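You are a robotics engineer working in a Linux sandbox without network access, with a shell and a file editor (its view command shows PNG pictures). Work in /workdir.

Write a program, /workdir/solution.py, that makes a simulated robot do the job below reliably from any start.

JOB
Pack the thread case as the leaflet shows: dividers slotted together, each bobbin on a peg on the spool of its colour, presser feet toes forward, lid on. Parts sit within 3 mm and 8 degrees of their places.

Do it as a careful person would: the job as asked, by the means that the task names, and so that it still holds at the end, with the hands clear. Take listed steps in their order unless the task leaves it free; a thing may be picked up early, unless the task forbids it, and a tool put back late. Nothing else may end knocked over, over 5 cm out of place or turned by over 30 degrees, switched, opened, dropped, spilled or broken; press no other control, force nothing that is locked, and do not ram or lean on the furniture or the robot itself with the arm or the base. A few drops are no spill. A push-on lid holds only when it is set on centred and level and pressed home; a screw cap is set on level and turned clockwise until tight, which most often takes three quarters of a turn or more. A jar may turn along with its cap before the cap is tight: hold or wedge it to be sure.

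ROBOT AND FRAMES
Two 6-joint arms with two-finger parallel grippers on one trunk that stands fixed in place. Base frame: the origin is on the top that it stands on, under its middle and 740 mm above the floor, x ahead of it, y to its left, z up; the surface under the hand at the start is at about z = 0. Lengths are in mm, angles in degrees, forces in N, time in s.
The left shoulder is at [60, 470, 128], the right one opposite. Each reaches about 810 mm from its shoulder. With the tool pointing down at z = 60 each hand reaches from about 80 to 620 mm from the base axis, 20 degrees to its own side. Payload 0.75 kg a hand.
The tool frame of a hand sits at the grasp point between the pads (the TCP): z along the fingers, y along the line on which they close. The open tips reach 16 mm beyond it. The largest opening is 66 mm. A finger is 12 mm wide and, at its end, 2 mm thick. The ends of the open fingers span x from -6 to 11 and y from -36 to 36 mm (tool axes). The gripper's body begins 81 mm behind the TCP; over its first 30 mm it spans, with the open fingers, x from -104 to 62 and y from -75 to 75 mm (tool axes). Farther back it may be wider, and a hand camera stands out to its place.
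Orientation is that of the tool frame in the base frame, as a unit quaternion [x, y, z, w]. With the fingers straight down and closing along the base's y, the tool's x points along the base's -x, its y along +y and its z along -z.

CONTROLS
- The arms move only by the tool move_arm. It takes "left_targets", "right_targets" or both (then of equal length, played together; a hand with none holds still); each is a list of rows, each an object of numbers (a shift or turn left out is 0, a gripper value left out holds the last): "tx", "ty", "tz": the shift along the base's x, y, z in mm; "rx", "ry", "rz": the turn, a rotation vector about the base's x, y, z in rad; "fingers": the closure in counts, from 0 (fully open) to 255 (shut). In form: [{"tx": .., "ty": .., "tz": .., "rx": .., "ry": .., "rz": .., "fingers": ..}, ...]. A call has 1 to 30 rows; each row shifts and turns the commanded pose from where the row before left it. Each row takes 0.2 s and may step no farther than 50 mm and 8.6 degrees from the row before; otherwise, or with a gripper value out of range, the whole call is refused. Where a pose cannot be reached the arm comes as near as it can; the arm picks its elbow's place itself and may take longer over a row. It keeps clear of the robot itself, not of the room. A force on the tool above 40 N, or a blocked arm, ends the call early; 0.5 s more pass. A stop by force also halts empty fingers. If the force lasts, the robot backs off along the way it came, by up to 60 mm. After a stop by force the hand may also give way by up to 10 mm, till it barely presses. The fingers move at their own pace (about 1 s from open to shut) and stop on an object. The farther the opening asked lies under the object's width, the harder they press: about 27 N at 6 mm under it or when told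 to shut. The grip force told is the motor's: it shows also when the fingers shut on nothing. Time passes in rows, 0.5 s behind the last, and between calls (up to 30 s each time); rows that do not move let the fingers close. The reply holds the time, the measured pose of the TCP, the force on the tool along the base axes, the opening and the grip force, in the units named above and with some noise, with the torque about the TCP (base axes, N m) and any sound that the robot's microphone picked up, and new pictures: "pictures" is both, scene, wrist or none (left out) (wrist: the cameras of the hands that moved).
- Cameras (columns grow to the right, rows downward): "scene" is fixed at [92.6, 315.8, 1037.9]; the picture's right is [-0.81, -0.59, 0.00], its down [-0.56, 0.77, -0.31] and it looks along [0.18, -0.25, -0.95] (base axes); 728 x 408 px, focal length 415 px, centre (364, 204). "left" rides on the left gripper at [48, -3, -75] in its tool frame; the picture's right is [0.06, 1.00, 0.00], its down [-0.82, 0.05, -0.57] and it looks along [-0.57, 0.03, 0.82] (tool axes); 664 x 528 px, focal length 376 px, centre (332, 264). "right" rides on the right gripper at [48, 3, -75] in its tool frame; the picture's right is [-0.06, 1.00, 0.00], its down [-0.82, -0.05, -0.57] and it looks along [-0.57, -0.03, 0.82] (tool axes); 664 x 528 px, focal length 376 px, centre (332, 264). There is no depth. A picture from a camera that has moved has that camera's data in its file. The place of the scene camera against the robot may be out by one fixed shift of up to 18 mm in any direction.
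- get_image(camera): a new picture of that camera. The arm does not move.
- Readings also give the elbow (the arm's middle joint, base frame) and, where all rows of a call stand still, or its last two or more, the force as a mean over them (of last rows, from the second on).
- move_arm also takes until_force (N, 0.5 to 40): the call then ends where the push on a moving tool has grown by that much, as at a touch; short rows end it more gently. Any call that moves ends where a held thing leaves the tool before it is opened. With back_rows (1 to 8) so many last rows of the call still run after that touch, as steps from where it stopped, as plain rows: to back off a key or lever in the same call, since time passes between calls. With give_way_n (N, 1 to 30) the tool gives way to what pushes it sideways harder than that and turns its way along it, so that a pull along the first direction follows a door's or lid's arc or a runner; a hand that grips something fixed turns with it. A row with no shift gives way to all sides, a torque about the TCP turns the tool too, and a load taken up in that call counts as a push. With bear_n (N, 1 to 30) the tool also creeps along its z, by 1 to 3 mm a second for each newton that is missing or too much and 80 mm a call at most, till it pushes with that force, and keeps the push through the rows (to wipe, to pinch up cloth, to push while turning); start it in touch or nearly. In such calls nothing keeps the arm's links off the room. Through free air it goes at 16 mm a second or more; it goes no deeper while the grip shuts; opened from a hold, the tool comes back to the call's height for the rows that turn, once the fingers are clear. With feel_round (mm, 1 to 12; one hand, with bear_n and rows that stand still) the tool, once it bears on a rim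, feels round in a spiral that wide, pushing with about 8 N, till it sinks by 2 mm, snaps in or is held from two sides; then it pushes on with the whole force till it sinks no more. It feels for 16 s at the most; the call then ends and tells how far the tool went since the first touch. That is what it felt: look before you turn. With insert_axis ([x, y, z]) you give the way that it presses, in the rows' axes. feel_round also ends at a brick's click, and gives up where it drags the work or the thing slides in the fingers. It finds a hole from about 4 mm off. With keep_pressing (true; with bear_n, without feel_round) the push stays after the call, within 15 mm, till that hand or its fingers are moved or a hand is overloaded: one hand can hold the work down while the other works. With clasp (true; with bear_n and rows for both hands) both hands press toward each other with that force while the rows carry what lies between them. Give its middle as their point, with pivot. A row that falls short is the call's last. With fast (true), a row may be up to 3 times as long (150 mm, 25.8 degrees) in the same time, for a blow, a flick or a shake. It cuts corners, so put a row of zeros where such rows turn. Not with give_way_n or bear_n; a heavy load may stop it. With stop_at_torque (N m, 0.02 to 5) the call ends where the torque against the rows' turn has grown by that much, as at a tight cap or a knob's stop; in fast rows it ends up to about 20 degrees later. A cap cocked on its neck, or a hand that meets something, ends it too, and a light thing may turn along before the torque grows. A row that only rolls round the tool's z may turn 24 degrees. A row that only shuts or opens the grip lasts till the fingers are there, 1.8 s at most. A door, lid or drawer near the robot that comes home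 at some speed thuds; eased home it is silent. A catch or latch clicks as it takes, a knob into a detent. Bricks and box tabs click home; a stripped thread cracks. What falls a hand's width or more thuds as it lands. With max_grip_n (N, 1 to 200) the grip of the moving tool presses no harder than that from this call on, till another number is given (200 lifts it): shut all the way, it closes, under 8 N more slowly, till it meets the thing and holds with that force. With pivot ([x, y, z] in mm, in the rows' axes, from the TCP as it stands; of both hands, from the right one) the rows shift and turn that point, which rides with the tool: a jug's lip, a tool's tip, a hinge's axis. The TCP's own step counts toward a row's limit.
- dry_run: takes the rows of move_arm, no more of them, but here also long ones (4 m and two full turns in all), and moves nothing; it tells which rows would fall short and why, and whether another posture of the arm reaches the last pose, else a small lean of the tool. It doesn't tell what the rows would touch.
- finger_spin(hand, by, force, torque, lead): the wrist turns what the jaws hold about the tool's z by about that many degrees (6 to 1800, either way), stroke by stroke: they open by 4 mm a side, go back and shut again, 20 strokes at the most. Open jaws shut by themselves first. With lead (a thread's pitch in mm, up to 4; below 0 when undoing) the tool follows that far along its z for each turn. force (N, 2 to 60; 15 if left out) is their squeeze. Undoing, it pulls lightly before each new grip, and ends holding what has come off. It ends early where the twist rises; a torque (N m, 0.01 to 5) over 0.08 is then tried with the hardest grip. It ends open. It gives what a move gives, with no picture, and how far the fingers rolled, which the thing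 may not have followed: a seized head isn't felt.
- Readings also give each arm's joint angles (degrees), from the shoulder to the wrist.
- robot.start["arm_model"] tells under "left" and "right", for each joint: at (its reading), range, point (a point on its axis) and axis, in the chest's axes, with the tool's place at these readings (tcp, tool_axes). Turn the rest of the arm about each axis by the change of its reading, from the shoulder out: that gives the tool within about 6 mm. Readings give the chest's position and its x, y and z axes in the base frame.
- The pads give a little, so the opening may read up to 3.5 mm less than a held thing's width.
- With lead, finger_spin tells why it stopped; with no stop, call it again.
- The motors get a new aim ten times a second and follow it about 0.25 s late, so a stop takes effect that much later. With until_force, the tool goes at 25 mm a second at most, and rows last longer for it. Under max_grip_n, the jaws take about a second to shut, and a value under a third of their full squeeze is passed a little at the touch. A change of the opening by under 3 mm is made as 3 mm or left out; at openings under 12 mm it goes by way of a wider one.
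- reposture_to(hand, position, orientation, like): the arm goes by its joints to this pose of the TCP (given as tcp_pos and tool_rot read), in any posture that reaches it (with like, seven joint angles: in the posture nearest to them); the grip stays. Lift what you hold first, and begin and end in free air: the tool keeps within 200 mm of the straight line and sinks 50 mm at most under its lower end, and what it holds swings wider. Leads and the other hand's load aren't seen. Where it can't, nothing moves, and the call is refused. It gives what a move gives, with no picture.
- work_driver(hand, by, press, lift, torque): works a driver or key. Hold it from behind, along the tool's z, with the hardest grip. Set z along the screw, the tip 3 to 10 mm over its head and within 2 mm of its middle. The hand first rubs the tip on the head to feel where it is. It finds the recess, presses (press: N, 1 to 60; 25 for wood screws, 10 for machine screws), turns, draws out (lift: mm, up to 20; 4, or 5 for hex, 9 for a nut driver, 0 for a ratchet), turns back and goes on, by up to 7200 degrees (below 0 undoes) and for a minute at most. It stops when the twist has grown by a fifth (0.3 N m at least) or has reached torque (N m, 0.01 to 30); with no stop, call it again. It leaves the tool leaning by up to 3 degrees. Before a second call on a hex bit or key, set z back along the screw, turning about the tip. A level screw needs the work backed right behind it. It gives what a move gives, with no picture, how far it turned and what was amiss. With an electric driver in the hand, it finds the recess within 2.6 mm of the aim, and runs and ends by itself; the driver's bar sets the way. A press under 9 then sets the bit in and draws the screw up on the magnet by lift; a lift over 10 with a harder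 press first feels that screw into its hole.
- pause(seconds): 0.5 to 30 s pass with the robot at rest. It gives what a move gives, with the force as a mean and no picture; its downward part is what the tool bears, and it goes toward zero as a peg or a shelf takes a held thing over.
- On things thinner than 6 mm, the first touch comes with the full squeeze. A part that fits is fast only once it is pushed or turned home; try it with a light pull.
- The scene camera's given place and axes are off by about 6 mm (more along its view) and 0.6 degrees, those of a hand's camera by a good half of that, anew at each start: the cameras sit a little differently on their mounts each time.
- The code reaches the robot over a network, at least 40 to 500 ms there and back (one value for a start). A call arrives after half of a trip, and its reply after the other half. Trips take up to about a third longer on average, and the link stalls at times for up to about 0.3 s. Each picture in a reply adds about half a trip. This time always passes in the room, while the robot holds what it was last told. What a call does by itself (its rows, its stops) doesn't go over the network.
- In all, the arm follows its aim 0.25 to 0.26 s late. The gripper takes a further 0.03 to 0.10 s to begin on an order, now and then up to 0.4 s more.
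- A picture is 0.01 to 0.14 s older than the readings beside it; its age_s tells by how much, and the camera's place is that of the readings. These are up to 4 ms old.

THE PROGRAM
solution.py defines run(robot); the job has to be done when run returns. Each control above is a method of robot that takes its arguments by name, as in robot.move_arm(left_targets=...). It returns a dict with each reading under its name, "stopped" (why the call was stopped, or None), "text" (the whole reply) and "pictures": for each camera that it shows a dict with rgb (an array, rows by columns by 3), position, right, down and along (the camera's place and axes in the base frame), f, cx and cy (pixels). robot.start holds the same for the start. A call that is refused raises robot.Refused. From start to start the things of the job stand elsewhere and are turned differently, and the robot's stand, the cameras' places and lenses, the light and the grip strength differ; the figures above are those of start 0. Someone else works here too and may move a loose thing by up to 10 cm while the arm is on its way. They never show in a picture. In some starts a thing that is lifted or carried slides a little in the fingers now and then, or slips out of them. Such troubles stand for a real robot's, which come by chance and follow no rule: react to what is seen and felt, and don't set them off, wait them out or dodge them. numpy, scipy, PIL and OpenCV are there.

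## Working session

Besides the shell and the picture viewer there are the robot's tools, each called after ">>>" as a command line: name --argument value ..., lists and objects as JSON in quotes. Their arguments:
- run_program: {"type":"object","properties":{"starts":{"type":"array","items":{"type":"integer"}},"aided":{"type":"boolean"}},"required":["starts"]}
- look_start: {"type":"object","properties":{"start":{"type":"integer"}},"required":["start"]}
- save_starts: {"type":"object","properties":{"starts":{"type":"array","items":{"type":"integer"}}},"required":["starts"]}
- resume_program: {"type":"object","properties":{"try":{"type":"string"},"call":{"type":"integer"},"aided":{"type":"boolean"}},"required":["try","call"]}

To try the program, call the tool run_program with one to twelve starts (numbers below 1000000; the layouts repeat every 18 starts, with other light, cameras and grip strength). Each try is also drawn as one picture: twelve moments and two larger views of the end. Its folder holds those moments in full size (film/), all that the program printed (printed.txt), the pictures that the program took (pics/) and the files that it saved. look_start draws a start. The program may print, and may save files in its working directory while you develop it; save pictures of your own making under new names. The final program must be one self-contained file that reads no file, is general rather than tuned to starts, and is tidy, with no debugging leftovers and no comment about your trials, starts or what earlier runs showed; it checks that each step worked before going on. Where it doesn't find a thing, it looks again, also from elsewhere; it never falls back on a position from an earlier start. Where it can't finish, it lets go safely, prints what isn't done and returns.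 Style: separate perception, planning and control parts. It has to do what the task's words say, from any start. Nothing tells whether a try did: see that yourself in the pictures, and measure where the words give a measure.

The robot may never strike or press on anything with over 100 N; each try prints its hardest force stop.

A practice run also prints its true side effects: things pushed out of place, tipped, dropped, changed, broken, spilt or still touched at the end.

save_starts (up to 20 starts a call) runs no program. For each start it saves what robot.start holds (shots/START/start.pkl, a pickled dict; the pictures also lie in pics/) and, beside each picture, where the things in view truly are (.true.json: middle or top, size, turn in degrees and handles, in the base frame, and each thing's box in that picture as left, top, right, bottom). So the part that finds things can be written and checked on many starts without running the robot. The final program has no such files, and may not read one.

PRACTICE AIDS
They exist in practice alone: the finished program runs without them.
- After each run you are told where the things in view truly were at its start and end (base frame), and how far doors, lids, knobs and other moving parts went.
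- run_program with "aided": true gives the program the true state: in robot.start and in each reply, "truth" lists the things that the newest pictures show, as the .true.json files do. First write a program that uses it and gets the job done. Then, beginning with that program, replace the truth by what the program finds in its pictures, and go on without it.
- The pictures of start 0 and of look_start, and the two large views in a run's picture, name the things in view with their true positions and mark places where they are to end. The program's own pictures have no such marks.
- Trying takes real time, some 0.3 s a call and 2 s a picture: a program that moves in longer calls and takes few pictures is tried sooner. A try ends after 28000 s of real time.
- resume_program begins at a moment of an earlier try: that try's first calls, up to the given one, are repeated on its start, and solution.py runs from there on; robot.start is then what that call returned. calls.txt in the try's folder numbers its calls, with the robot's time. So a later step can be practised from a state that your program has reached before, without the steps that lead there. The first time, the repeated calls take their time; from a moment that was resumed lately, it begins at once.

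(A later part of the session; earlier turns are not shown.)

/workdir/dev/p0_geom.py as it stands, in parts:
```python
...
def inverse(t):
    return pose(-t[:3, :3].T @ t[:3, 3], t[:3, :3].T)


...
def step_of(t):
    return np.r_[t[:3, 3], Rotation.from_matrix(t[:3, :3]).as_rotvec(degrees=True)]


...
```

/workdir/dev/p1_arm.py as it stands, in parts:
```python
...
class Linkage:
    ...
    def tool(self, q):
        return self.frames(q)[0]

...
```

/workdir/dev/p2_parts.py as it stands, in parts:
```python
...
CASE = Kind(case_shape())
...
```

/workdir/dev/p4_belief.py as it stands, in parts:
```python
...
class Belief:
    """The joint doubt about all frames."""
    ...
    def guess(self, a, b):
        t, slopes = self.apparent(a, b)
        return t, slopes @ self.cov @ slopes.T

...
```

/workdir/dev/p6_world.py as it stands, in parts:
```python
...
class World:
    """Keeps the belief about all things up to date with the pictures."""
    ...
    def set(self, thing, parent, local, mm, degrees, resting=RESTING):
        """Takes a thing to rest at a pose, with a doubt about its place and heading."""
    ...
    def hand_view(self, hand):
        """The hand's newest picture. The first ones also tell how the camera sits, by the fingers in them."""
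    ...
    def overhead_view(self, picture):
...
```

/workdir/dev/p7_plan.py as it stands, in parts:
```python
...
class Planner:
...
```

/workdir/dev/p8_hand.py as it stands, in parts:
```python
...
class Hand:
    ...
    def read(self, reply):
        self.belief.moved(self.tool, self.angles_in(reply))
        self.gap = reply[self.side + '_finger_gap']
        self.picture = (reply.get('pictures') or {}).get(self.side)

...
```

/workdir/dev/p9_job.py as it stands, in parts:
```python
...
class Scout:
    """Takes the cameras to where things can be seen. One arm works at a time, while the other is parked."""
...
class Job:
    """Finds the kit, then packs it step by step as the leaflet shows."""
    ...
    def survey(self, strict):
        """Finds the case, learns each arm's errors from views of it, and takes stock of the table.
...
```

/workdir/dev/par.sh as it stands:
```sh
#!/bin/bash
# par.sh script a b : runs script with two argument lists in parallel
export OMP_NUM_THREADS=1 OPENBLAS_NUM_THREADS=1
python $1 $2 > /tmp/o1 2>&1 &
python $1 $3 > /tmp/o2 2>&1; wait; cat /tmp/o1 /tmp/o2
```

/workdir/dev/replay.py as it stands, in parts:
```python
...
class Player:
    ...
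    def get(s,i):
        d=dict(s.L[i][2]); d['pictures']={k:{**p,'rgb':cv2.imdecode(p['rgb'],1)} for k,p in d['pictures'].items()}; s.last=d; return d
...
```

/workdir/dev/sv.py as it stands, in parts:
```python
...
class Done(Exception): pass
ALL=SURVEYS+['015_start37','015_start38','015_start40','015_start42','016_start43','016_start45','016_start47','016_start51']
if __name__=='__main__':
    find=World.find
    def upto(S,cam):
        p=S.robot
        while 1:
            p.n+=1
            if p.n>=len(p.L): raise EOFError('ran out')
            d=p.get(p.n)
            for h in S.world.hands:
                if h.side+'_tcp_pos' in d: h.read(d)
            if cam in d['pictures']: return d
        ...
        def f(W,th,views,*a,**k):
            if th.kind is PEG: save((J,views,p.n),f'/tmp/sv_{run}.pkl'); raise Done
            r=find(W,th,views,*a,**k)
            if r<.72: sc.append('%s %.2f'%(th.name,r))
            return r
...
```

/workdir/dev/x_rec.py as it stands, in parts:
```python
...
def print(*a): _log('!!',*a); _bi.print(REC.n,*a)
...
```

View /workdir/runs/023_start98/film.png

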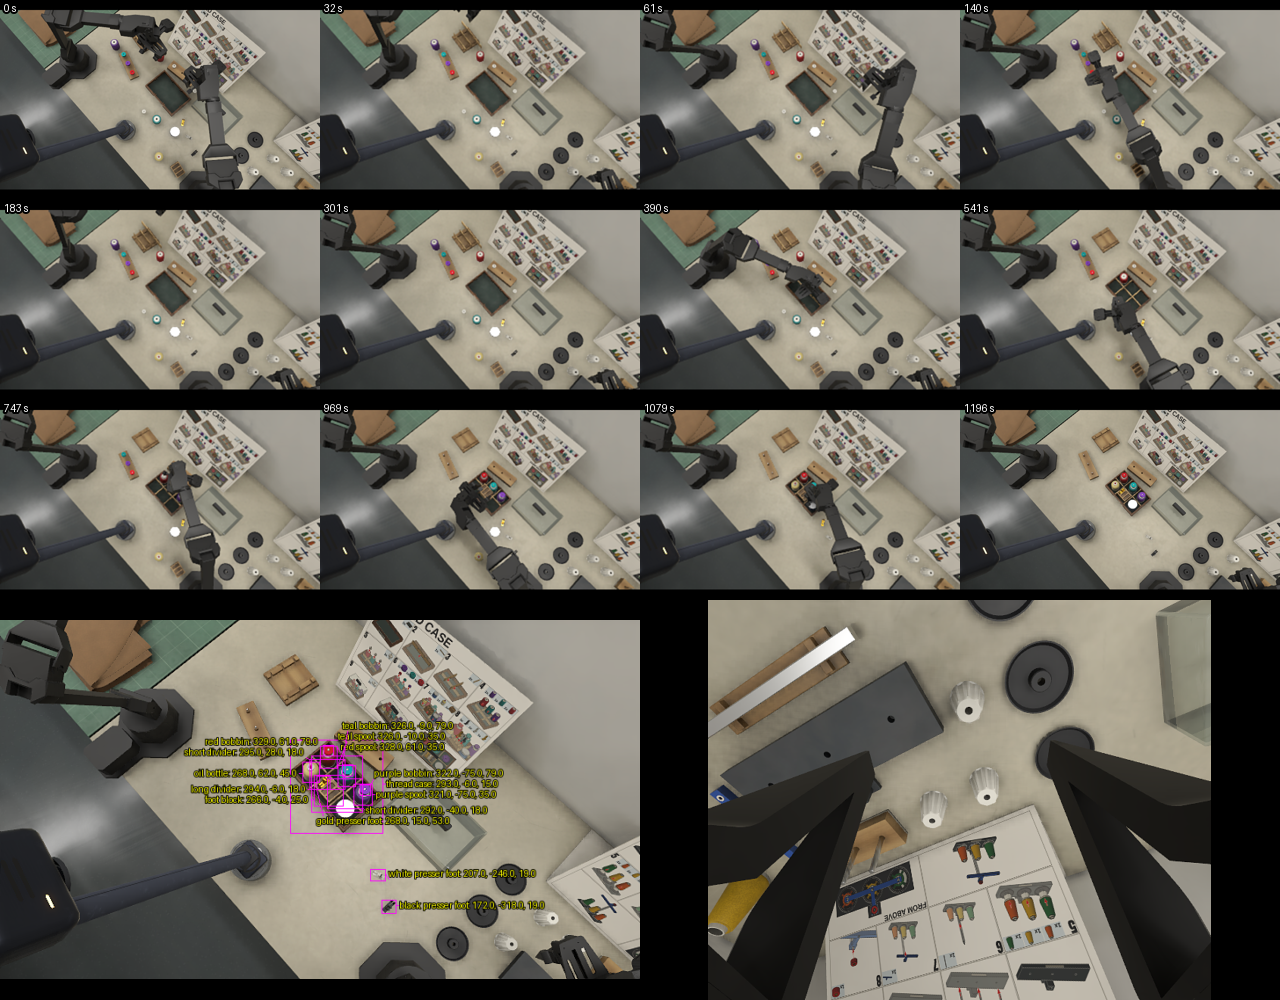

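```bash
cd /workdir/dev && grep -h "find" ../runs/023_start98/log.txt | cut -c1-200; grep "find white\|find gold\|find black" ../runs/02[23]_start*/log.txt | cut -c9-170; cat rs.py; sed -n 140,250p p5_search.py
```

```text
6 find case 1 1.17 [(1.17, 289, -13, 0)]
23 find red spool 17 0.86 [(0.86, 410, 172, 0)]
23 find teal spool 17 0.66 [(0.66, 159, -72, 0), (0.53, 164, -71, 180), (0.39, 195, -172, 180)]
23 find purple spool 17 0.85 [(0.85, 271, 397, 0)]
23 find foot block 17 1.03 [(1.03, 82, -297, 0)]
23 find oil bottle 17 0.46 [(0.46, 54, -193, 0), (0.11, 413, -53, 90), (0.1, 448, 34, 90)]
23 find pin tin 17 0.95 [(0.95, 183, -173, 0)]
23 find rack 17 1.27 [(1.27, 423, 314, 0)]
23 find bobbin strip 17 1.07 [(1.07, 249, 261, 0)]
23 find peg strip 17 0.88 [(0.88, 417, 28, 0)]
23 find lid 17 0.74 [(0.74, 432, -249, 0), (0.3, -68, 212, 0), (0.3, 404, -447, 0)]
23 find long divider 17 1.12 [(1.12, 465, 308, 0)]
23 find short divider 17 1.32 [(1.32, 386, 319, 0)]
23 find short divider 17 1.23 [(1.23, 425, 314, 0)]
23 find red bobbin 17 0.58 [(0.58, 233, 206, 0), (0.58, 233, 206, 0)]
23 find teal bobbin 17 0.00 []
23 find purple bobbin 17 0.64 [(0.64, 251, 261, 0), (0.64, 251, 261, 0)]
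23 find peg 17 0.96 [(0.96, 139, 7, 0)]
23 find peg 17 0.59 [(0.59, 423, 79, 1), (0.59, 423, 79, 1), (0.46, 407, -92, 0)]
23 find peg 17 0.48 [(0.48, 407, -92, 0), (0.37, 423, 79, 1), (0.24, 646, -220, 120)]
23 find gold foot 17 0.68 [(0.68, 259, -169, 0), (0.31, 257, -163, 93), (0.2, 243, -168, 101)]
23 find white foot 17 0.38 [(0.38, 562, -212, 119), (0.35, 232, -249, 0), (0.27, 564, -211, 101)]
23 find black foot 17 0.45 [(0.45, -61, 211, 0), (0.45, 164, -426, 0), (0.42, 90, -367, 93)]
24 find teal spool 1 0.94 [(0.94, 149, -71, 0)]
25 find oil bottle 1 0.67 [(0.67, 46, -206, 0), (0.4, 66, -196, 90)]
26 find red bobbin 1 0.00 []
26 find red bobbin 17 0.62 [(0.62, 233, 206, 0), (0.62, 233, 206, 0)]
27 find red bobbin 1 0.00 []
27 find red bobbin 17 0.59 [(0.59, 234, 206, 0), (0.59, 234, 206, 0)]
28 find red bobbin 1 0.00 []
28 find red bobbin 17 0.58 [(0.58, 234, 206, 0), (0.58, 234, 206, 0)]
29 find red bobbin 1 0.00 []
32 find red bobbin 18 0.58 [(0.58, 234, 206, 0), (0.58, 234, 206, 0)]
33 find red bobbin 1 1.04 [(1.04, 234, 205, 0)]
33 find teal bobbin 17 0.00 []
35 find teal bobbin 18 0.00 []
39 find teal bobbin 22 0.65 [(0.65, 269, 317, 0), (0.65, 269, 317, 0)]
40 find teal bobbin 1 0.59 [(0.59, 268, 318, 0), (0.59, 268, 318, 0)]
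41 find purple bobbin 1 0.78 [(0.78, 251, 262, 0)]
42 find peg 1 0.93 [(0.93, 422, 80, 1)]
43 find peg 1 1.30 [(1.3, 408, -90, 0)]
44 find gold foot 1 0.93 [(0.93, 252, -166, 0)]
47 find white foot 1 0.00 [(0.41, 527, -204, 0), (0.35, 514, -207, 101), (0.35, 515, -206, 119)]
47 find white foot 17 0.54 [(0.54, 605, -208, 119), (0.38, 694, -197, 119), (0.36, 232, -249, 0)]
48 find white foot 1 0.50 [(0.5, 589, -208, 119), (0.29, 641, -205, 119), (0.23, 641, -200, 101)]
50 find black foot 1 0.00 []
50 find black foot 17 0.44 [(0.44, 164, -426, 0), (0.34, 265, -599, 101), (0.33, 113, -363, 0)]
52 find black foot 1 0.00 [(0.39, 166, -426, 0), (0.34, 173, -424, 101), (0.19, 204, -479, 101)]
52 find black foot 17 0.34 [(0.34, 265, -599, 101), (0.33, 113, -363, 0), (0.32, 146, -384, 101)]
53 find black foot 1 0.00 [(0.42, 293, -640, 93), (0.41, 294, -629, 93), (0.4, 314, -638, 0)]
53 find black foot 17 0.43 [(0.43, 292, -609, 93), (0.39, 293, -609, 93), (0.33, 113, -363, 0)]
54 find black foot 1 0.46 [(0.46, 311, -637, 0), (0.4, 292, -634, 101), (0.37, 291, -630, 93)]
134 find teal spool 1 0.84 [(0.84, 194, -38, 0)]
135 find teal spool 1 0.81 [(0.81, 184, -41, 0)]
192 find peg 1 1.32 [(1.32, 406, -106, 0)]
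193 find peg 1 1.19 [(1.19, 400, -103, 0)]
299 find peg 1 1.34 [(1.34, 326, -79, 1)]
300 find peg 1 1.48 [(1.48, 324, -78, 1)]
022_start73/log.txt:21 find gold foot 15 1.05 [(1.05, 207, -254, 0)]
022_start73/log.txt:21 find white foot 15 0.92 [(0.92, 308, -352, 0)]
022_start73/log.txt:21 find black foot 15 0.73 [(0.73, 413, -49, 0), (0.53, 166, -437, 0), (0.44, -53, 97, 0)]
022_start74/log.txt:21 find gold foot 15 0.99 [(0.99, 138, -230, 0)]
022_start74/log.txt:21 find white foot 15 0.87 [(0.87, 348, -408, 0)]
022_start74/log.txt:21 find black foot 15 0.89 [(0.89, 142, -33, 0)]
022_start75/log.txt:21 find gold foot 15 1.10 [(1.1, 253, -113, 0)]
022_start75/log.txt:21 find white foot 15 1.07 [(1.07, 262, 62, 0)]
022_start75/log.txt:21 find black foot 15 0.91 [(0.91, 263, -283, 0)]
022_start76/log.txt:23 find gold foot 15 0.98 [(0.98, 386, -85, 0)]
022_start76/log.txt:23 find white foot 15 1.02 [(1.02, 76, -170, 0)]
022_start76/log.txt:23 find black foot 15 0.87 [(0.87, 255, -170, 0)]
022_start80/log.txt:21 find gold foot 15 1.11 [(1.11, 240, -171, 0)]
022_start80/log.txt:21 find white foot 15 0.90 [(0.9, 208, -244, 0)]
022_start80/log.txt:21 find black foot 15 0.88 [(0.88, 172, -316, 0)]
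022_start83/log.txt:21 find gold foot 15 0.76 [(0.76, 203, -447, 0)]
022_start83/log.txt:21 find white foot 15 1.03 [(1.03, 131, -272, 0)]
022_start83/log.txt:21 find black foot 15 0.78 [(0.78, 294, -430, 0)]
022_start84/log.txt:21 find gold foot 15 0.84 [(0.84, 261, -420, 0)]
022_start84/log.txt:21 find white foot 15 1.16 [(1.16, 144, -29, 0)]
022_start84/log.txt:21 find black foot 15 1.03 [(1.03, 294, -215, 0)]
022_start86/log.txt:21 find gold foot 15 0.97 [(0.97, 155, -380, 0)]
022_start86/log.txt:21 find white foot 15 0.96 [(0.96, 168, -245, 0)]
022_start86/log.txt:21 find black foot 15 1.06 [(1.06, 235, -127, 0)]
022_start88/log.txt:21 find gold foot 15 1.03 [(1.03, 284, -327, 0)]
022_start88/log.txt:21 find white foot 15 0.88 [(0.88, 230, -331, 0)]
022_start88/log.txt:21 find black foot 15 0.97 [(0.97, 171, -286, 0)]
023_start100/log.txt:22 find gold foot 15 0.87 [(0.87, 562, -303, 0)]
023_start100/log.txt:22 find white foot 15 0.94 [(0.94, 344, -364, 0)]
023_start100/log.txt:22 find black foot 15 0.90 [(0.9, 313, -251, 0)]
023_start103/log.txt:22 find gold foot 15 0.81 [(0.81, 197, -145, 0)]
023_start103/log.txt:22 find white foot 15 0.95 [(0.95, 357, -143, 0)]
023_start103/log.txt:22 find black foot 15 0.81 [(0.81, 299, -183, 0)]
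023_start105/log.txt:21 find gold foot 15 1.15 [(1.15, 310, -267, 0)]
023_start105/log.txt:21 find white foot 15 0.88 [(0.88, 354, -183, 0)]
023_start105/log.txt:21 find black foot 15 1.01 [(1.01, 281, -209, 0)]
023_start93/log.txt:21 find gold foot 15 1.04 [(1.04, 255, -112, 0)]
023_start93/log.txt:21 find white foot 15 1.12 [(1.12, 262, 63, 0)]
023_start93/log.txt:21 find black foot 15 0.94 [(0.94, 264, -282, 0)]
023_start95/log.txt:21 find gold foot 15 1.09 [(1.09, 264, -169, 0)]
023_start95/log.txt:21 find white foot 15 0.96 [(0.96, 207, -187, 0)]
023_start95/log.txt:21 find black foot 15 0.68 [(0.68, 310, -197, 0), (0.56, 29, 614, 119), (0.54, 29, 614, 101)]
023_start95/log.txt:23 find black foot 1 0.74 [(0.74, 310, -197, 0), (0.28, 313, -181, 101), (0.27, 323, -188, 93)]
023_start96/log.txt:21 find gold foot 15 0.79 [(0.79, 216, -111, 0)]
023_start96/log.txt:21 find white foot 15 1.13 [(1.13, 150, -48, 0)]
023_start96/log.txt:21 find black foot 15 0.91 [(0.91, 459, -282, 0)]
023_start97/log.txt:23 find gold foot 15 1.04 [(1.04, 415, -116, 0)]
023_start97/log.txt:23 find white foot 15 1.10 [(1.1, 204, -180, 0)]
023_start97/log.txt:23 find black foot 15 1.00 [(1.0, 220, -281, 0)]
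023_start98/log.txt:23 find gold foot 17 0.68 [(0.68, 259, -169, 0), (0.31, 257, -163, 93), (0.2, 243, -168, 101)]
023_start98/log.txt:23 find white foot 17 0.38 [(0.38, 562, -212, 119), (0.35, 232, -249, 0), (0.27, 564, -211, 101)]
023_start98/log.txt:23 find black foot 17 0.45 [(0.45, -61, 211, 0), (0.45, 164, -426, 0), (0.42, 90, -367, 93)]
023_start98/log.txt:44 find gold foot 1 0.93 [(0.93, 252, -166, 0)]
023_start98/log.txt:47 find white foot 1 0.00 [(0.41, 527, -204, 0), (0.35, 514, -207, 101), (0.35, 515, -206, 119)]
023_start98/log.txt:47 find white foot 17 0.54 [(0.54, 605, -208, 119), (0.38, 694, -197, 119), (0.36, 232, -249, 0)]
023_start98/log.txt:48 find white foot 1 0.50 [(0.5, 589, -208, 119), (0.29, 641, -205, 119), (0.23, 641, -200, 101)]
023_start98/log.txt:50 find black foot 1 0.00 []
023_start98/log.txt:50 find black foot 17 0.44 [(0.44, 164, -426, 0), (0.34, 265, -599, 101), (0.33, 113, -363, 0)]
023_start98/log.txt:52 find black foot 1 0.00 [(0.39, 166, -426, 0), (0.34, 173, -424, 101), (0.19, 204, -479, 101)]
023_start98/log.txt:52 find black foot 17 0.34 [(0.34, 265, -599, 101), (0.33, 113, -363, 0), (0.32, 146, -384, 101)]
023_start98/log.txt:53 find black foot 1 0.00 [(0.42, 293, -640, 93), (0.41, 294, -629, 93), (0.4, 314, -638, 0)]
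023_start98/log.txt:53 find black foot 17 0.43 [(0.43, 292, -609, 93), (0.39, 293, -609, 93), (0.33, 113, -363, 0)]
023_start98/log.txt:54 find black foot 1 0.46 [(0.46, 311, -637, 0), (0.4, 292, -634, 101), (0.37, 291, -630, 93)]
023_start99/log.txt:21 find gold foot 15 1.01 [(1.01, 250, 85, 0)]
023_start99/log.txt:21 find white foot 15 1.18 [(1.18, 337, 213, 0)]
023_start99/log.txt:21 find black foot 15 0.83 [(0.83, 233, -297, 0)]
# rs.py RUN : replays a run's survey with the present code (same calls) up to the pegs -> /tmp/sv_RUN.pkl
from sv import *
for run in sys.argv[1].split(','):
    p=Player(run); J=Job(p); find=World.find
    def f(W,th,views,*a,**k):
        if th.kind is PEG: save((J,views,p.n),f'/tmp/sv_{run}.pkl'); raise Done
        return find(W,th,views,*a,**k)
    World.find=f
    try: J.survey(True)
    except Done: print(run,p.n)
    World.find=find

def spots(views, mark, count, allowed, solid, clear):
    """Where on the table (x, y) the colours of a shape gather or something breaks the plain, the strongest places first.

    Solid bodies hide what is behind them; clear ones only add their edges.
    """
    radius = np.linalg.norm(np.ptp(mark.hull[:, :2], axis=0)) / 2
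    cell, height = max(3.0, radius / 10), 0.75 * mark.middle[2] + 0.25 * mark.height
    grid = np.stack(np.meshgrid(np.arange(*AREA[0], cell), np.arange(*AREA[1], cell), height), -1)[:, :, 0]
    colours = tone_of(0.9 * np.unique(mark.colours, axis=0))
    total, looks = np.zeros(grid.shape[:2]), np.full(grid.shape[:2], 0.3)
    for view, table in views:
        seen = apply(table, grid)
        pixels = view.project(seen)
        open_, bare = (view.read(uncovered(view, [(shape, table @ t) for shape, t in bodies]), pixels) for bodies in (solid, clear))
        shown = (open_ > 0) & (seen[..., 2] > 20)
        tones, busy = view.tones(seen)[shown], (bare * view.read(view.busy, pixels))[shown]
        best = np.max([likeness(tones, tone) for tone in colours], 0)
        total[shown] += np.maximum(best - likeness(tones, PLAIN), 0) + best * busy
        looks += shown
    strength = total / looks * allowed(grid)
    strength = ndimage.gaussian_filter(strength, radius / cell / 2.5)
    around = [np.roll(strength, np.round(1.5 * radius / cell * np.array([np.cos(a), np.sin(a)])).astype(int), (0, 1))
              for a in np.arange(8) * np.pi / 4]
    peaks = (strength == ndimage.maximum_filter(strength, int(radius / cell) | 1)) & (strength > 0.01)
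    strength = strength - np.sort(around, 0)[-3:].mean(0)
    return grid[peaks][np.argsort(-strength[peaks])[:count], :2]


class Match:
    """How well a group of bodies fits the colours at a pose on the table, how much that counts, and in which views."""

    def __init__(self, score, weight, t, views):
        self.score, self.weight, self.pose, self.views = score, weight, t, views


def slide(view, table, group, start, reach, yaws, others):
    """The best match of a group in a view, shifted from a pose on the table and turned near one of the yaws."""
    radius = max(np.linalg.norm(apply(local, shape.hull)[:, :2], axis=1).max() for shape, local in group)
    others = [(shape, table @ t) for shape, t in others]

    def refine(t, rounds, count, among):
        stencil = Stencil(view, group, table @ t, table[:3, 2], among, count)
        for span, ticks, turn in rounds:
            poses = t @ planar_steps(span, ticks, turn)
            match, weight = stencil.scores(table @ poses)
            best = np.argmax((match + 0.2) * (weight / (weight.max() + 1e-6)) ** 0.25)
            t = poses[best]
        return Match(match[best], weight[best], t, [(view, table)])

    if not reach:
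        return refine(start, [(1.5, 5, 0)], 900, others)
    fine = np.clip(radius / 6, 2.5, 14)
    turn = 0 if len(group) == 1 and group[0][0].round and tilt_of(group[0][1]) < 1 else 7
    coarse = [(reach, int(reach / fine) * 2 + 3, 0), (fine / 2, 3, turn)]
    found = sorted((refine(start @ standing(0, 0, 0, yaw), coarse, 80 + 2 * radius, ()) for yaw in yaws), key=lambda m: -m.score)
    found = [refine(match.pose, [(fine / share, 3, turn * 2 / share) for share in (2, 3, 5)], 400, ()) for match in found[:3]]
    return max((refine(match.pose, [(fine / 8, 3, turn / 4)], 400, others) for match in found), key=lambda m: m.score)


@functools.lru_cache(200)
def planar_steps(span, ticks, turn):
    shifts = np.linspace(-span, span, ticks)
    return np.array([standing(x, y, 0, yaw) for yaw in np.unique([-turn, 0, turn]) for x in shifts for y in shifts])


def sight(views, group, start, reach, yaws, others):
    """Slides a group in the views that show the place best. Gives their common match, with the pose in the best one."""
    shape, local = group[0]
    middle = apply(start @ local, shape.middle)

    def worth(view, table):
        seen = apply(table, middle + (shape.radius + 5) * SPOKES)
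        blocked = cast_all([(other, table @ t) for other, t in others], seen / seen[:, 2:])[0] < seen[:, 2] - 25
        return (view.shows(seen) & ~blocked).mean() ** 3 * view.f / np.linalg.norm(seen[0])

    worths = [worth(*view) for view in views]
    views = [views[i] for i in np.argsort(worths)[::-1][:4] if worths[i] > 0.02]
    if not views:
        return Match(-1, 0, start, [])
    found = [slide(*views[0], group, start, reach, yaws, others)]
    if found[0].score > 0 or found[0].weight < 3:
        found += [slide(*view, group, found[0].pose, min(reach, 3), [0], others) for view in views[1:]]
    weight = sum(match.weight for match in found)
    return Match(sum(match.score * match.weight for match in found) / (weight + 3), weight, found[0].pose, views)


def outline_match(match, shape, rest, others):
    """How well a shape's edges fit the best views of a colour match."""
    scores = []
    for view, table in match.views[:2]:
        among = [(other, table @ t) for other, t in others]
        spread = carry_step(inverse(rest)) * (2.5, 2.5, 0.5, 0.5, 0.5, 4)
        fit = fit_edges(view, lambda t: visible_edges(view, shape, t, among, table[:3, 2]), table @ match.pose @ rest, spread @ spread.T)
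        scores.append(fit.match * fit.count / (fit.count + 8) if fit else 0)
    return np.mean(scores)


def print_match(view, poses):
    """For each pose of the leaflet in the camera, how well the light and dark of its print agree with the view."""
    face, eye = apply(SLANT, lattice(((-200, 200), (0, 0), (10, 270)), 11)), np.array([0, -500.0, 400])
    ink = tone_of(LEAFLET.shape.cast(eye, face - eye)[2]).mean(1)
    seen = face @ poses[:, :3, :3].transpose(0, 2, 1) + poses[:, None, :3, 3]
    shown = view.shows(seen)
    count = shown.sum(1, keepdims=True) + 1e-6
    a, b = (shown * (light - (shown * light).sum(1, keepdims=True) / count) for light in (ink, view.tones(seen).mean(2)))
    return count[:, 0] * (a * b).sum(1) / np.sqrt((a * a).sum(1) * (b * b).sum(1) + 1)
```

```bash
cd /workdir/dev && head -22 ../runs/023_start98/log.txt | cut -c1-200; head -12 ../runs/023_start99/log.txt | cut -c1-200; sed -n 1,25p ../runs/023_start98/calls.txt | cut -c1-100; cat show.py | head -30
```

```text
6    m case True 0.42 0.78 w40 [1.6 -0.5 9.8 -0.2 0.2 0.0]
6 find case 1 1.17 [(1.17, 289, -13, 0)]
7    m case True 0.43 0.76 w39 [-14.4 10.8 -0.2 0.8 0.8 0.7]
8    m case True 0.55 0.83 w29 [2.1 0.1 -0.9 0.2 0.4 -0.0]
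9    m case True 0.44 0.84 w30 [0.2 0.2 -0.6 0.4 -0.2 0.0]
15    m case True 0.30 0.73 w34 [-6.8 17.4 -26.1 -2.1 -1.0 1.8]
16    m case True 0.27 0.56 w36 [-5.7 -7.9 5.5 0.3 0.8 1.4]
17    m case True 0.15 0.31 w37 [-1.2 2.5 1.5 0.4 0.0 0.1]
21 LABEL 2
22 LABEL 7
23 LABEL 16
23 find red spool 17 0.86 [(0.86, 410, 172, 0)]
23 find teal spool 17 0.66 [(0.66, 159, -72, 0), (0.53, 164, -71, 180), (0.39, 195, -172, 180)]
23 find purple spool 17 0.85 [(0.85, 271, 397, 0)]
23 find foot block 17 1.03 [(1.03, 82, -297, 0)]
23 find oil bottle 17 0.46 [(0.46, 54, -193, 0), (0.11, 413, -53, 90), (0.1, 448, 34, 90)]
23 find pin tin 17 0.95 [(0.95, 183, -173, 0)]
23 find rack 17 1.27 [(1.27, 423, 314, 0)]
23 find bobbin strip 17 1.07 [(1.07, 249, 261, 0)]
23 find peg strip 17 0.88 [(0.88, 417, 28, 0)]
23 find lid 17 0.74 [(0.74, 432, -249, 0), (0.3, -68, 212, 0), (0.3, 404, -447, 0)]
23 find long divider 17 1.12 [(1.12, 465, 308, 0)]
6    m case True 0.44 0.80 w40 [-0.6 1.8 8.4 0.6 -0.3 0.6]
6 find case 1 1.19 [(1.19, 336, 44, 0)]
7    m case True 0.44 0.83 w26 [14.9 -18.2 -9.3 -1.1 -2.8 4.6]
8    m case True 0.53 0.82 w30 [2.9 2.8 -1.1 0.3 -0.2 -0.1]
9    m case True 0.44 0.76 w37 [1.1 -0.6 -0.3 0.1 0.0 0.0]
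15    m case True 0.41 0.80 w40 [-3.0 -13.1 -3.8 -0.9 2.4 2.3]
16    m case True 0.43 0.81 w30 [-0.2 1.2 1.9 0.0 -0.1 0.0]
17    m case True 0.28 0.62 w35 [4.4 1.4 0.5 -0.1 0.3 0.0]
21 LABEL 13
21 LABEL 13
21 LABEL 13
21 find red spool 15 0.95 [(0.95, 114, 186, 0)]
1 1.4 s pause
2 2.4 s reposture_to
3 6.5 s move_arm
4 7.5 s reposture_to
5 11.8 s move_arm
6 12.1 s get_image
7 18.8 s move_arm
8 22.7 s move_arm
9 25.4 s move_arm
10 30.3 s move_arm
11 32.0 s move_arm
12 34.0 s move_arm
13 36.0 s move_arm
14 39.7 s move_arm
15 45.0 s move_arm
16 48.9 s move_arm
17 55.9 s move_arm
18 59.4 s move_arm
19 61.0 s move_arm
20 63.0 s move_arm
21 65.1 s move_arm
22 70.4 s move_arm
23 71.9 s move_arm
24 105.0 s move_arm
25 107.7 s move_arm
# show.py RUN scale n[:name] ...  : pictures of those calls with the fitted edges (name: zoom on that thing)
from replay import *
os.system("rm -f /workdir/v/a.png"); run=sys.argv[1]; k=float(sys.argv[2]); p=Player(run); O=[]; f=open(f'/workdir/runs/{run}/ovl.pkl','rb'); ims=[]
try:
    while 1: O.append(pickle.load(f))
except EOFError: pass
for a in sys.argv[3:]:
    n,_,name=a.partition(':'); n=int(n); d=p.get(n); im=(255*(pic(d)['rgb']/255.)**.75).astype(np.uint8); mine=[o for o in O if o[0]==n]
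    box=np.array([0,0,im.shape[1],im.shape[0]],float); kk=k
    if name:
        h=[o[3] for o in mine if name in o[1]][0]; c=(h.min(0)+h.max(0))/2; r=np.ptp(h,axis=0).max()*.9; box=np.r_[c-r*1.26,c+r*1.26]; box[1],box[3]=c[1]-r,c[1]+r; kk=k*528/(2*r)
    im=cv2.warpAffine(im,np.array([[kk,0,-box[0]*kk],[0,kk,-box[1]*kk]],float),(int((box[2]-box[0])*kk),int((box[3]-box[1])*kk)),flags=cv2.INTER_CUBIC if kk>1 else cv2.INTER_LINEAR)
    for i,o in enumerate(mine):
        for q in (o[2]-box[:2])*kk: cv2.circle(im,(int(q[0]*16),int(q[1]*16)),8,[(0,255,255),(255,255,0),(255,0,255),(0,255,0)][i%4],-1,cv2.LINE_AA,4)
    ims.append(im if 'scene' in d['pictures'] else np.ascontiguousarray(im[::-1,::-1]))
montage(ims,min(len(ims),max(1,int(2000/(664*k)))),'/workdir/v/a.png',sys.argv[3:])
```

```bash
cd /workdir/dev && python show.py 023_start98 0.9 15 16 17; cat p3_edges.py | sed -n 95,225p; sed -n 75,172p p4_belief.py
```

```text
    keep = np.flatnonzero((np.linalg.norm(change, axis=1) > 0.1) | (n0.any(1) != n1.any(1)))
    change[may_glare(c0, n0, seen) | may_glare(c1, n1, seen)] = 0
    keep = keep[np.unique(np.round(pixels[keep] / 1.5), axis=0, return_index=True)[1]]
    keep = np.sort(keep)[np.linspace(0, len(keep) - 1, min(most, len(keep))).astype(int)]
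    return points[keep], tangents[keep], change[keep], (1.0 * (d1 > 1.02 * d0) - (d0 > 1.02 * d1))[keep]


def edge_candidates(view, pixels, across, change, reach):
    """For each point, where edges cross its normal and how much each looks like the expected one."""
    offsets = np.arange(-reach - 3, reach + 4)
    along = np.c_[across[:, 1], -across[:, 0]]
    lines = pixels[:, None] + offsets[:, None] * across[:, None]
    profile = sum(view.read(view.rgb, lines + s * along[:, None]) for s in (-1.3, 0, 1.3)) / 3
    slope = np.linalg.norm(profile[:, 3:-1] - profile[:, 1:-3], axis=2)
    before, here, after = slope[:, :-2], slope[:, 1:-1], slope[:, 2:]
    where = offsets[3:-3] + 0.5 * (after - before) / np.maximum(2 * here - before - after, 1e-3)
    logs = tone_of(profile)
    step = logs[:, 5:-1] - logs[:, 1:-5]
    light, wanted_light = step.mean(2), change.mean(1)[:, None]
    hue, wanted_hue = step - light[..., None], (change - wanted_light)[:, None]
    misfit = ((light - wanted_light) / (0.15 + 0.5 * np.abs(wanted_light))) ** 2 \
        + ((hue - wanted_hue) ** 2).sum(2) / (0.07 + 0.45 * np.linalg.norm(wanted_hue, axis=2)) ** 2
    size = (step ** 2).sum(2)
    weight = size / (size + 0.08 ** 2) * (0.12 + 0.88 * np.exp(-misfit / 2 * change.any(1)[:, None]))
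    weight *= (here >= before) & (here > after) & (view.read(view.free, lines[:, 3:-3]) > 0)
    best = np.argsort(-weight, axis=1)[:, :2 + reach // 5]
    weight = np.take_along_axis(weight, best, 1)
    return np.where(weight > 0, np.take_along_axis(where, best, 1), 1e3), weight


def edge_slopes(view, t, points, across):
    """How far each edge point moves across its edge, in pixels, for a step of the body."""
    seen = apply(t, points)
    pull = np.c_[across, -(across * seen[:, :2]).sum(1) / seen[:, 2]] * view.f / seen[:, 2:] @ t[:3, :3]
    return np.c_[pull, np.cross(points, pull) * np.pi / 180]


def align_edges(slopes, where, weight, mean, cov, spread):
    """The most likely step of the body, from many starts within a spread (pixels); with its information and match."""
    stray, worth = 0.1, 0.2
    firm = np.linalg.inv(cov)

    def closeness(steps, width):
        return weight * np.exp(-0.5 * ((where - (steps @ slopes.T)[..., None]) / width) ** 2)

    def merit(steps, width):
        return (np.log1p(closeness(steps, width).max(2) / stray).sum(1) * worth
                - 0.5 * np.einsum('hi,ij,hj->h', steps - mean, firm, steps - mean))

    steps, widths = np.zeros((1, len(mean))), [1.5, 1.0, 0.7, 0.7]
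    if spread > 1.5:
        wide = max(spread / 3.5, 1.5)
        scatter = np.linalg.inv(firm + slopes.T @ slopes / len(slopes) / spread ** 2)
        tries = 1.3 * np.random.default_rng(0).normal(size=(400, len(mean))) @ np.linalg.cholesky(scatter).T
        steps = np.vstack([steps, tries[np.argsort(-merit(tries, wide))[:20]]])
        widths = list(np.geomspace(wide, 0.8, 9))
    for width in widths:
        share = closeness(steps, width)
        share /= share.sum(2, keepdims=True) + stray
        gain = worth / (0.6 * width) ** 2
        information = gain * (slopes.T * share.sum(2)[:, None]) @ slopes
        pull = gain * (share * where).sum(2) @ slopes
        steps = np.linalg.solve(information + firm, (pull + firm @ mean)[..., None])[..., 0]
    best = merit(steps, 0.9).argmax()
    return steps[best], information[best], pull[best], closeness(steps[best:best + 1], 1.0).max(2).mean()


class Fit:
    """A body's pose in the camera, what the picture alone tells about a step from it, and the match."""

    def __init__(self, t, information, pull, match, count):
        self.pose, self.information, self.pull, self.match, self.count = t, information, pull, match, count
        self.support = (match + 0.02) * count ** 0.6


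def fit_edges(view, edges_at, guess, cov):
    """Fits a body to the picture. edges_at(pose) gives its visible edges, cov the guess's doubt.

    Blur makes an outline swell or shrink all round. That is fitted along, so that it is not taken for nearness.
    """
    t, cov = guess, linalg.block_diag(cov + np.eye(6) * 1e-4, 0.5 ** 2)
    for attempt in range(5):
        points, tangents, change, outward = edges_at(t)
        if len(points) < 8:
            return None
        seen = apply(t, points)
        across = view.across(seen, tangents @ t[:3, :3].T)
        slopes = np.c_[edge_slopes(view, t, points, across), outward]
        if attempt == 0:
            spread = np.sqrt(np.percentile(np.einsum('ni,ij,nj->n', slopes, cov, slopes), 80))
        where, weight = edge_candidates(view, view.project(seen), across, change, int(min(3 * spread + 4, 70)))
        step, information, pull, match = align_edges(slopes, where, weight, np.r_[step_of(inverse(t) @ guess), 0], cov, spread)
        t = t @ nudge(step[:6])
        moved = np.abs(slopes @ step).max()
        if moved < 2.5 and spread < 5:
            break
        spread = spread / 2.5 if spread > 5 else min(spread, moved) / 3
    swell = information[:6, 6] / (information[6, 6] + 1 / cov[6, 6])
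    information, pull = information[:6, :6] - np.outer(swell, information[6, :6]), pull[:6] - swell * pull[6]
    return Fit(t, information, pull - information @ step[:6], match, len(points))


def finger_outline(gap, side):
    """Corners of one finger's outline in the tool frame: outer edge, tip, inner edge."""
    corners = np.array([(12.87, 19.14, -23.45), (4.93, 1.5, 16), (4.93, 0, 16), (-4.93, 0, 16), (-26.6, 6, -43.45)])
    return (corners + (0, gap / 2, 0)) * (1, side, 1)


def hide_fingers(view, mount, gap):
    """Takes the fingers out of the view's free part."""
    hidden = np.zeros_like(view.free)
    for side in (-1, 1):
        c = view.project(apply(inverse(mount), finger_outline(gap, side)))
        outer, inner = c[1] + unit(c[0] - c[1]) * 900, c[3] + unit(c[4] - c[3]) * 900
        outline = [c[1], c[2], c[3], inner, (outer[0], inner[1]), outer]
        cv2.fillPoly(hidden, [np.round(outline).astype(np.int32)], 1)
        if gap < 36:
            base = view.project(apply(inverse(mount), [(30, side * (gap / 2 + 9), -48), (30, side * 99, -48)]))
            cv2.fillPoly(hidden, [np.round([base[0], base[1], (base[1, 0], 999), (base[0, 0], 999)]).astype(np.int32)], 1)
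    view.free[cv2.dilate(hidden, np.ones((7, 7), np.uint8)) > 0] = 0


def finger_edges(gap):
    """The fingers' outline, in the form of visible_edges."""
    points, tangents = [], []
    for side in (-1, 1):
        c = finger_outline(gap, side)
        for a, b, shares in ((c[0], c[1], (0.3, 0.96, 24)), (c[2], c[3], (0.12, 0.88, 12)), (c[3], c[4], (0.04, 0.8, 24))):
            points += list(a + np.linspace(*shares)[:, None] * (b - a))
            tangents += [unit(b - a) * side] * shares[2]
    return np.array(points), np.array(tangents), np.full((len(points), 3), 1.3), np.zeros(len(points))

    def __init__(self):
        self.cov, self.slots = np.zeros((0, 0)), {}

    def add(self, frame, doubt):
        n = len(self.cov)
        self.slots[frame] = slice(n, n + len(doubt))
        self.cov = np.pad(self.cov, (0, len(doubt)))
        self.loosen(frame, doubt)
        return frame

    def remove(self, frame):
        gone = self.slots.pop(frame)
        self.cov = np.delete(np.delete(self.cov, gone, 0), gone, 1)
        size = gone.stop - gone.start
        self.slots = {other: slice(slot.start - size, slot.stop - size) if slot.start > gone.start else slot
                      for other, slot in self.slots.items()}

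    def loosen(self, frame, doubt, about=None):
        """Adds doubt, along the frame's own axes or along those of a pose in it."""
        slot, turn = self.slots[frame], np.eye(len(doubt)) if about is None else carry_step(about)
        self.cov[slot, slot] += turn @ np.diag(np.square(doubt)) @ turn.T

    def in_base(self, frame):
        if frame is None:
            return np.eye(4), np.zeros((6, len(self.cov)))
        (t, slopes), (local, own) = self.in_base(frame.parent), frame.link()
        slopes = carry_step(inverse(local)) @ slopes
        slopes[:, self.slots[frame]] += own
        return t @ local, slopes

    def between(self, a, b):
        """The pose of b in a, and how it steps with all unknowns."""
        (ta, slopes_a), (tb, slopes_b) = self.in_base(a), self.in_base(b)
        t = inverse(ta) @ tb
        return t, slopes_b - carry_step(inverse(t)) @ slopes_a

    def apparent(self, a, b):
        """The same, as it seems to a camera at a: what looks larger seems nearer."""
        t, slopes = self.between(a, b)
        if b.scale:
            ray = apply(t, b.scale.centre) / 100
            slopes[:3, self.slots[b.scale]] -= (ray @ t[:3, :3])[:, None]
            t = pose(-ray * b.scale.excess) @ t
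        return t, slopes

    def guess(self, a, b):
        t, slopes = self.apparent(a, b)
        return t, slopes @ self.cov @ slopes.T

    def observe(self, a, b, fit):
        """Takes in a measured pose of b in a."""
        blur = np.linalg.inv(np.eye(6) + fit.information @ self.PICTURE_FLOOR)
        information, pull = blur @ fit.information, blur @ fit.pull
        total = np.zeros(len(self.cov))
        for _ in range(3):
            t, slopes = self.apparent(a, b)
            shared = self.cov @ slopes.T
            gain = shared @ np.linalg.inv(np.eye(6) + information @ slopes @ shared)
            step = gain @ (pull - information @ (step_of(inverse(fit.pose) @ t) - slopes @ total)) - total
            total += step
            for frame, slot in self.slots.items():
                frame.correct(step[slot])
        self.cov -= gain @ information @ shared.T
        self.cov = (self.cov + self.cov.T) / 2

    def attach(self, frame, parent):
        """Hangs a frame on a new parent, right where it is."""
        t, slopes = self.between(parent, frame)
        slot, shared = self.slots[frame], slopes @ self.cov
        self.cov[slot], self.cov[:, slot] = shared, shared.T
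        self.cov[slot, slot] = shared @ slopes.T
        frame.parent, frame.local = parent, t

    def turn(self, frame, by):
        """Describes the same body by another frame, which lies at a pose in the old one."""
        slot, carry = self.slots[frame], carry_step(inverse(by))
        self.cov[slot] = carry @ self.cov[slot]
        self.cov[:, slot] = self.cov[:, slot] @ carry.T
        frame.local = frame.local @ by

    def put(self, frame, parent, local, doubt, about=None):
        """Forgets what was known of a frame and sets it at a pose in a parent."""
        if frame in self.slots:
            self.remove(frame)
        frame.parent, frame.local = parent, local
        self.loosen(self.add(frame, np.zeros(6)), doubt, about)

    def moved(self, tool, q):
        """New readings: the passing errors fade with the way that each joint went."""
        kept = np.exp(-np.abs(q - tool.q) / 4 - 0.3 * (np.abs(q - tool.q).max() > 0.15))
        rows = np.arange(len(self.cov))[self.slots[tool]][12:18]
        self.cov[rows] *= kept[:, None]
        self.cov[:, rows] *= kept
        self.cov[rows, rows] += (1 - kept ** 2) * tool.PASSING ** 2
        self.cov[rows - 12, rows - 12] += tool.DRIFT ** 2 * np.abs(q - tool.q)
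        tool.q = q
        tool.correct(np.r_[np.zeros(12), (kept - 1) * tool.errors[12:18], np.zeros(3)])
```

View /workdir/v/a.png

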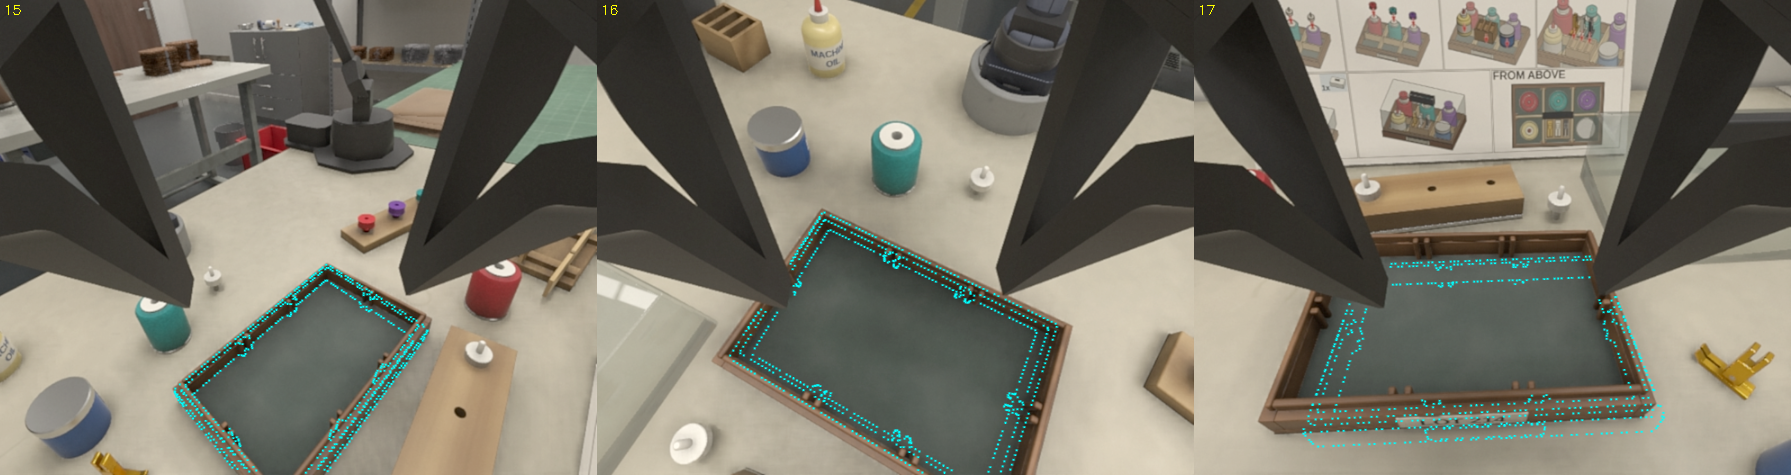

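```bash
cd /workdir/dev && cat replay.py | head -30; cat > cal.py <<'EOF'
# cal.py 0|1|RUN,RUN : replays the calibration views of the surveys with the present code; prints the matches
from sv import *
import glob,time
def upto(S,cam):
    p=S.robot
    while 1:
        p.n+=1; d=p.get(p.n)
        for h in S.world.hands:
            if h.side+'_tcp_pos' in d: h.read(d)
        if cam in d['pictures']: return d
def look(S,hand,goal,*a): upto(S,hand.side); return S.world.hand_view(hand)
Scout.look=look; Scout.overhead=lambda S:S.world.overhead_view(upto(S,'scene')['pictures']['scene'])
Planner.vantage=lambda *a:(0,None)
def stop(*a): raise Done
RUNS=[f.split('/')[-2] for f in sorted(glob.glob('/workdir/runs/0*/ck0[12]*.pkl')) if f.split('/')[-2]>'015']; RUNS=sorted(set(RUNS))
if __name__=='__main__':
    World.face_case=stop; World.find_leaflet=lambda *a:None; ob=Belief.observe; out=[]
    def o2(B,a,b,fit):
        t,cov=B.guess(a,b); d=step_of(inverse(t)@fit.pose); ob(B,a,b,fit)
        if getattr(b,'kind',0) is CASE: out.append('%.2f/%.0f'%(fit.match,d@np.linalg.solve(cov+np.eye(6)*.02,d)))
    Belief.observe=o2
    for run in (RUNS[int(sys.argv[1])::2] if len(sys.argv[1])==1 else sys.argv[1].split(',')):
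        p=Player(run); J=Job(p); out.clear(); t0=time.time()
        try: J.survey(False)
        except Done: pass
        except Exception as e: out.append(repr(e))
        print(run[1:].replace('start',''),*[o.lstrip('0') for o in out],'%.0fs'%(time.time()-t0),*([np.round(h.tool.errors[:6],1) for h in J.hands] if len(sys.argv[1])>1 else []),flush=True)
EOF
time ./par.sh cal.py 0 1 | sort > /tmp/cal0.txt; cat /tmp/cal0.txt
```

```text
from core import *
import pickle,time,sys
from mont import *
np.set_printoptions(suppress=True,linewidth=200,precision=2)
RUNS=('007_start0','008_start1','008_start3','008_start6','008_start10','008_start11','008_start13')
class Fake: pass
def setup(run):
    st,LOG,MV=load(run); r=Fake(); r.start=st; B=Belief(); H={s:Hand(r,s,B) for s in ('left','right')}; W=World(B,list(H.values()))
    for h in H.values(): B.moved(h.tool,h.tool.angles(pose((250,h.sign*560,280),spin(2,h.sign*25)@spin(1,180))))
    return W,H,LOG
def hview(W,H,e):
    h=H[e['side']]; W.belief.moved(h.tool,e['q']); h.gap=e['gap']; h.picture=e['picture']
    return W.kept(W.hand_view(h))
def overlay(W,v,things=None,k=1,box=None):
    im=(255*(np.clip(v.rgb,0,255)/255)**.8).astype(np.uint8); pts=[]
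    for th in things or W.known():
        t=inverse(v.camera.pose)@th.pose
        if v.shows(apply(t,th.kind.shape.hull)).any():
            P,*_=visible_edges(v,th.kind.shape,t,W.bodies(v.camera,th),W.table_in(v)[:3,2],most=700); pts.append(v.project(apply(t,P)))
    if box=='auto':
        th=things[0]; m=apply(inverse(v.camera.pose)@th.pose,th.kind.shape.middle); c=v.project(m); h=th.kind.shape.radius/m[2]*v.f*1.2; k=k/(2*h); box=(c[0]-h,c[1]-h,c[0]+h,c[1]+h)
    if box is None: box=(0,0,im.shape[1],im.shape[0])
    M=np.array([[k,0,-box[0]*k],[0,k,-box[1]*k]],float)
    im=cv2.warpAffine(im,M,(int(round((box[2]-box[0])*k)),int(round((box[3]-box[1])*k))),flags=cv2.INTER_CUBIC)
    for p in (np.vstack(pts+[np.zeros((0,2))])-box[:2])*k: cv2.circle(im,(int(p[0]*16),int(p[1]*16)),8,(0,255,255),-1,cv2.LINE_AA,4)
    return im if v.camera is W.overhead else np.ascontiguousarray(im[::-1,::-1])
KINDS={'thread case':CASE,'long divider':LONG_DIVIDER,'short divider':SHORT_DIVIDER,'bobbin peg':PEG,'foot block':BLOCK,'oil bottle':OIL,'pin tin':TIN,
 **{c+' spool':k for c,k in SPOOLS.items()},**{c+' bobbin':k for c,k in BOBBINS.items()},**{c+' presser foot':k for c,k in FEET.items()}}
class Player:
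    Refused=RuntimeError
                                           ^^^^^^^^^^^^^^^^^^^^^^^^^^^^^^^^^^^^^^^^^^^^^^^^^^
                                           ^^^^^^^^^^^^^^^^^^^^^^^^^^^^^^^^^^^^^^^^^^^^^^^^^^
                                 ~~~~~~~~~~~^^^^^^^^^^^^^
                                 ~~~~~~~~~~~^^^^^^^^^^^^^
                     ~~~^^^
                     ~~~^^^
    belief, readings = Belief(), robot.pause(seconds=0.5)
    belief, readings = Belief(), robot.pause(seconds=0.5)
    if s.n>=len(s.L) or s.L[s.n][0]!=name: raise EOFError(f'replay diverged at {s.n} {name}')
    if s.n>=len(s.L) or s.L[s.n][0]!=name: raise EOFError(f'replay diverged at {s.n} {name}')
    p=Player(run); J=Job(p); out.clear(); t0=time.time()
    p=Player(run); J=Job(p); out.clear(); t0=time.time()
  File "/workdir/dev/cal.py", line 23, in <module>
  File "/workdir/dev/cal.py", line 23, in <module>
  File "/workdir/dev/p9_job.py", line 338, in __init__
  File "/workdir/dev/p9_job.py", line 338, in __init__
  File "/workdir/dev/replay.py", line 45, in call
  File "/workdir/dev/replay.py", line 45, in call
EOFError: replay diverged at 1 pause
EOFError: replay diverged at 1 pause
Traceback (most recent call last):
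Traceback (most recent call last):
real	0m0.682s
user	0m0.876s
sys	0m0.234s
```

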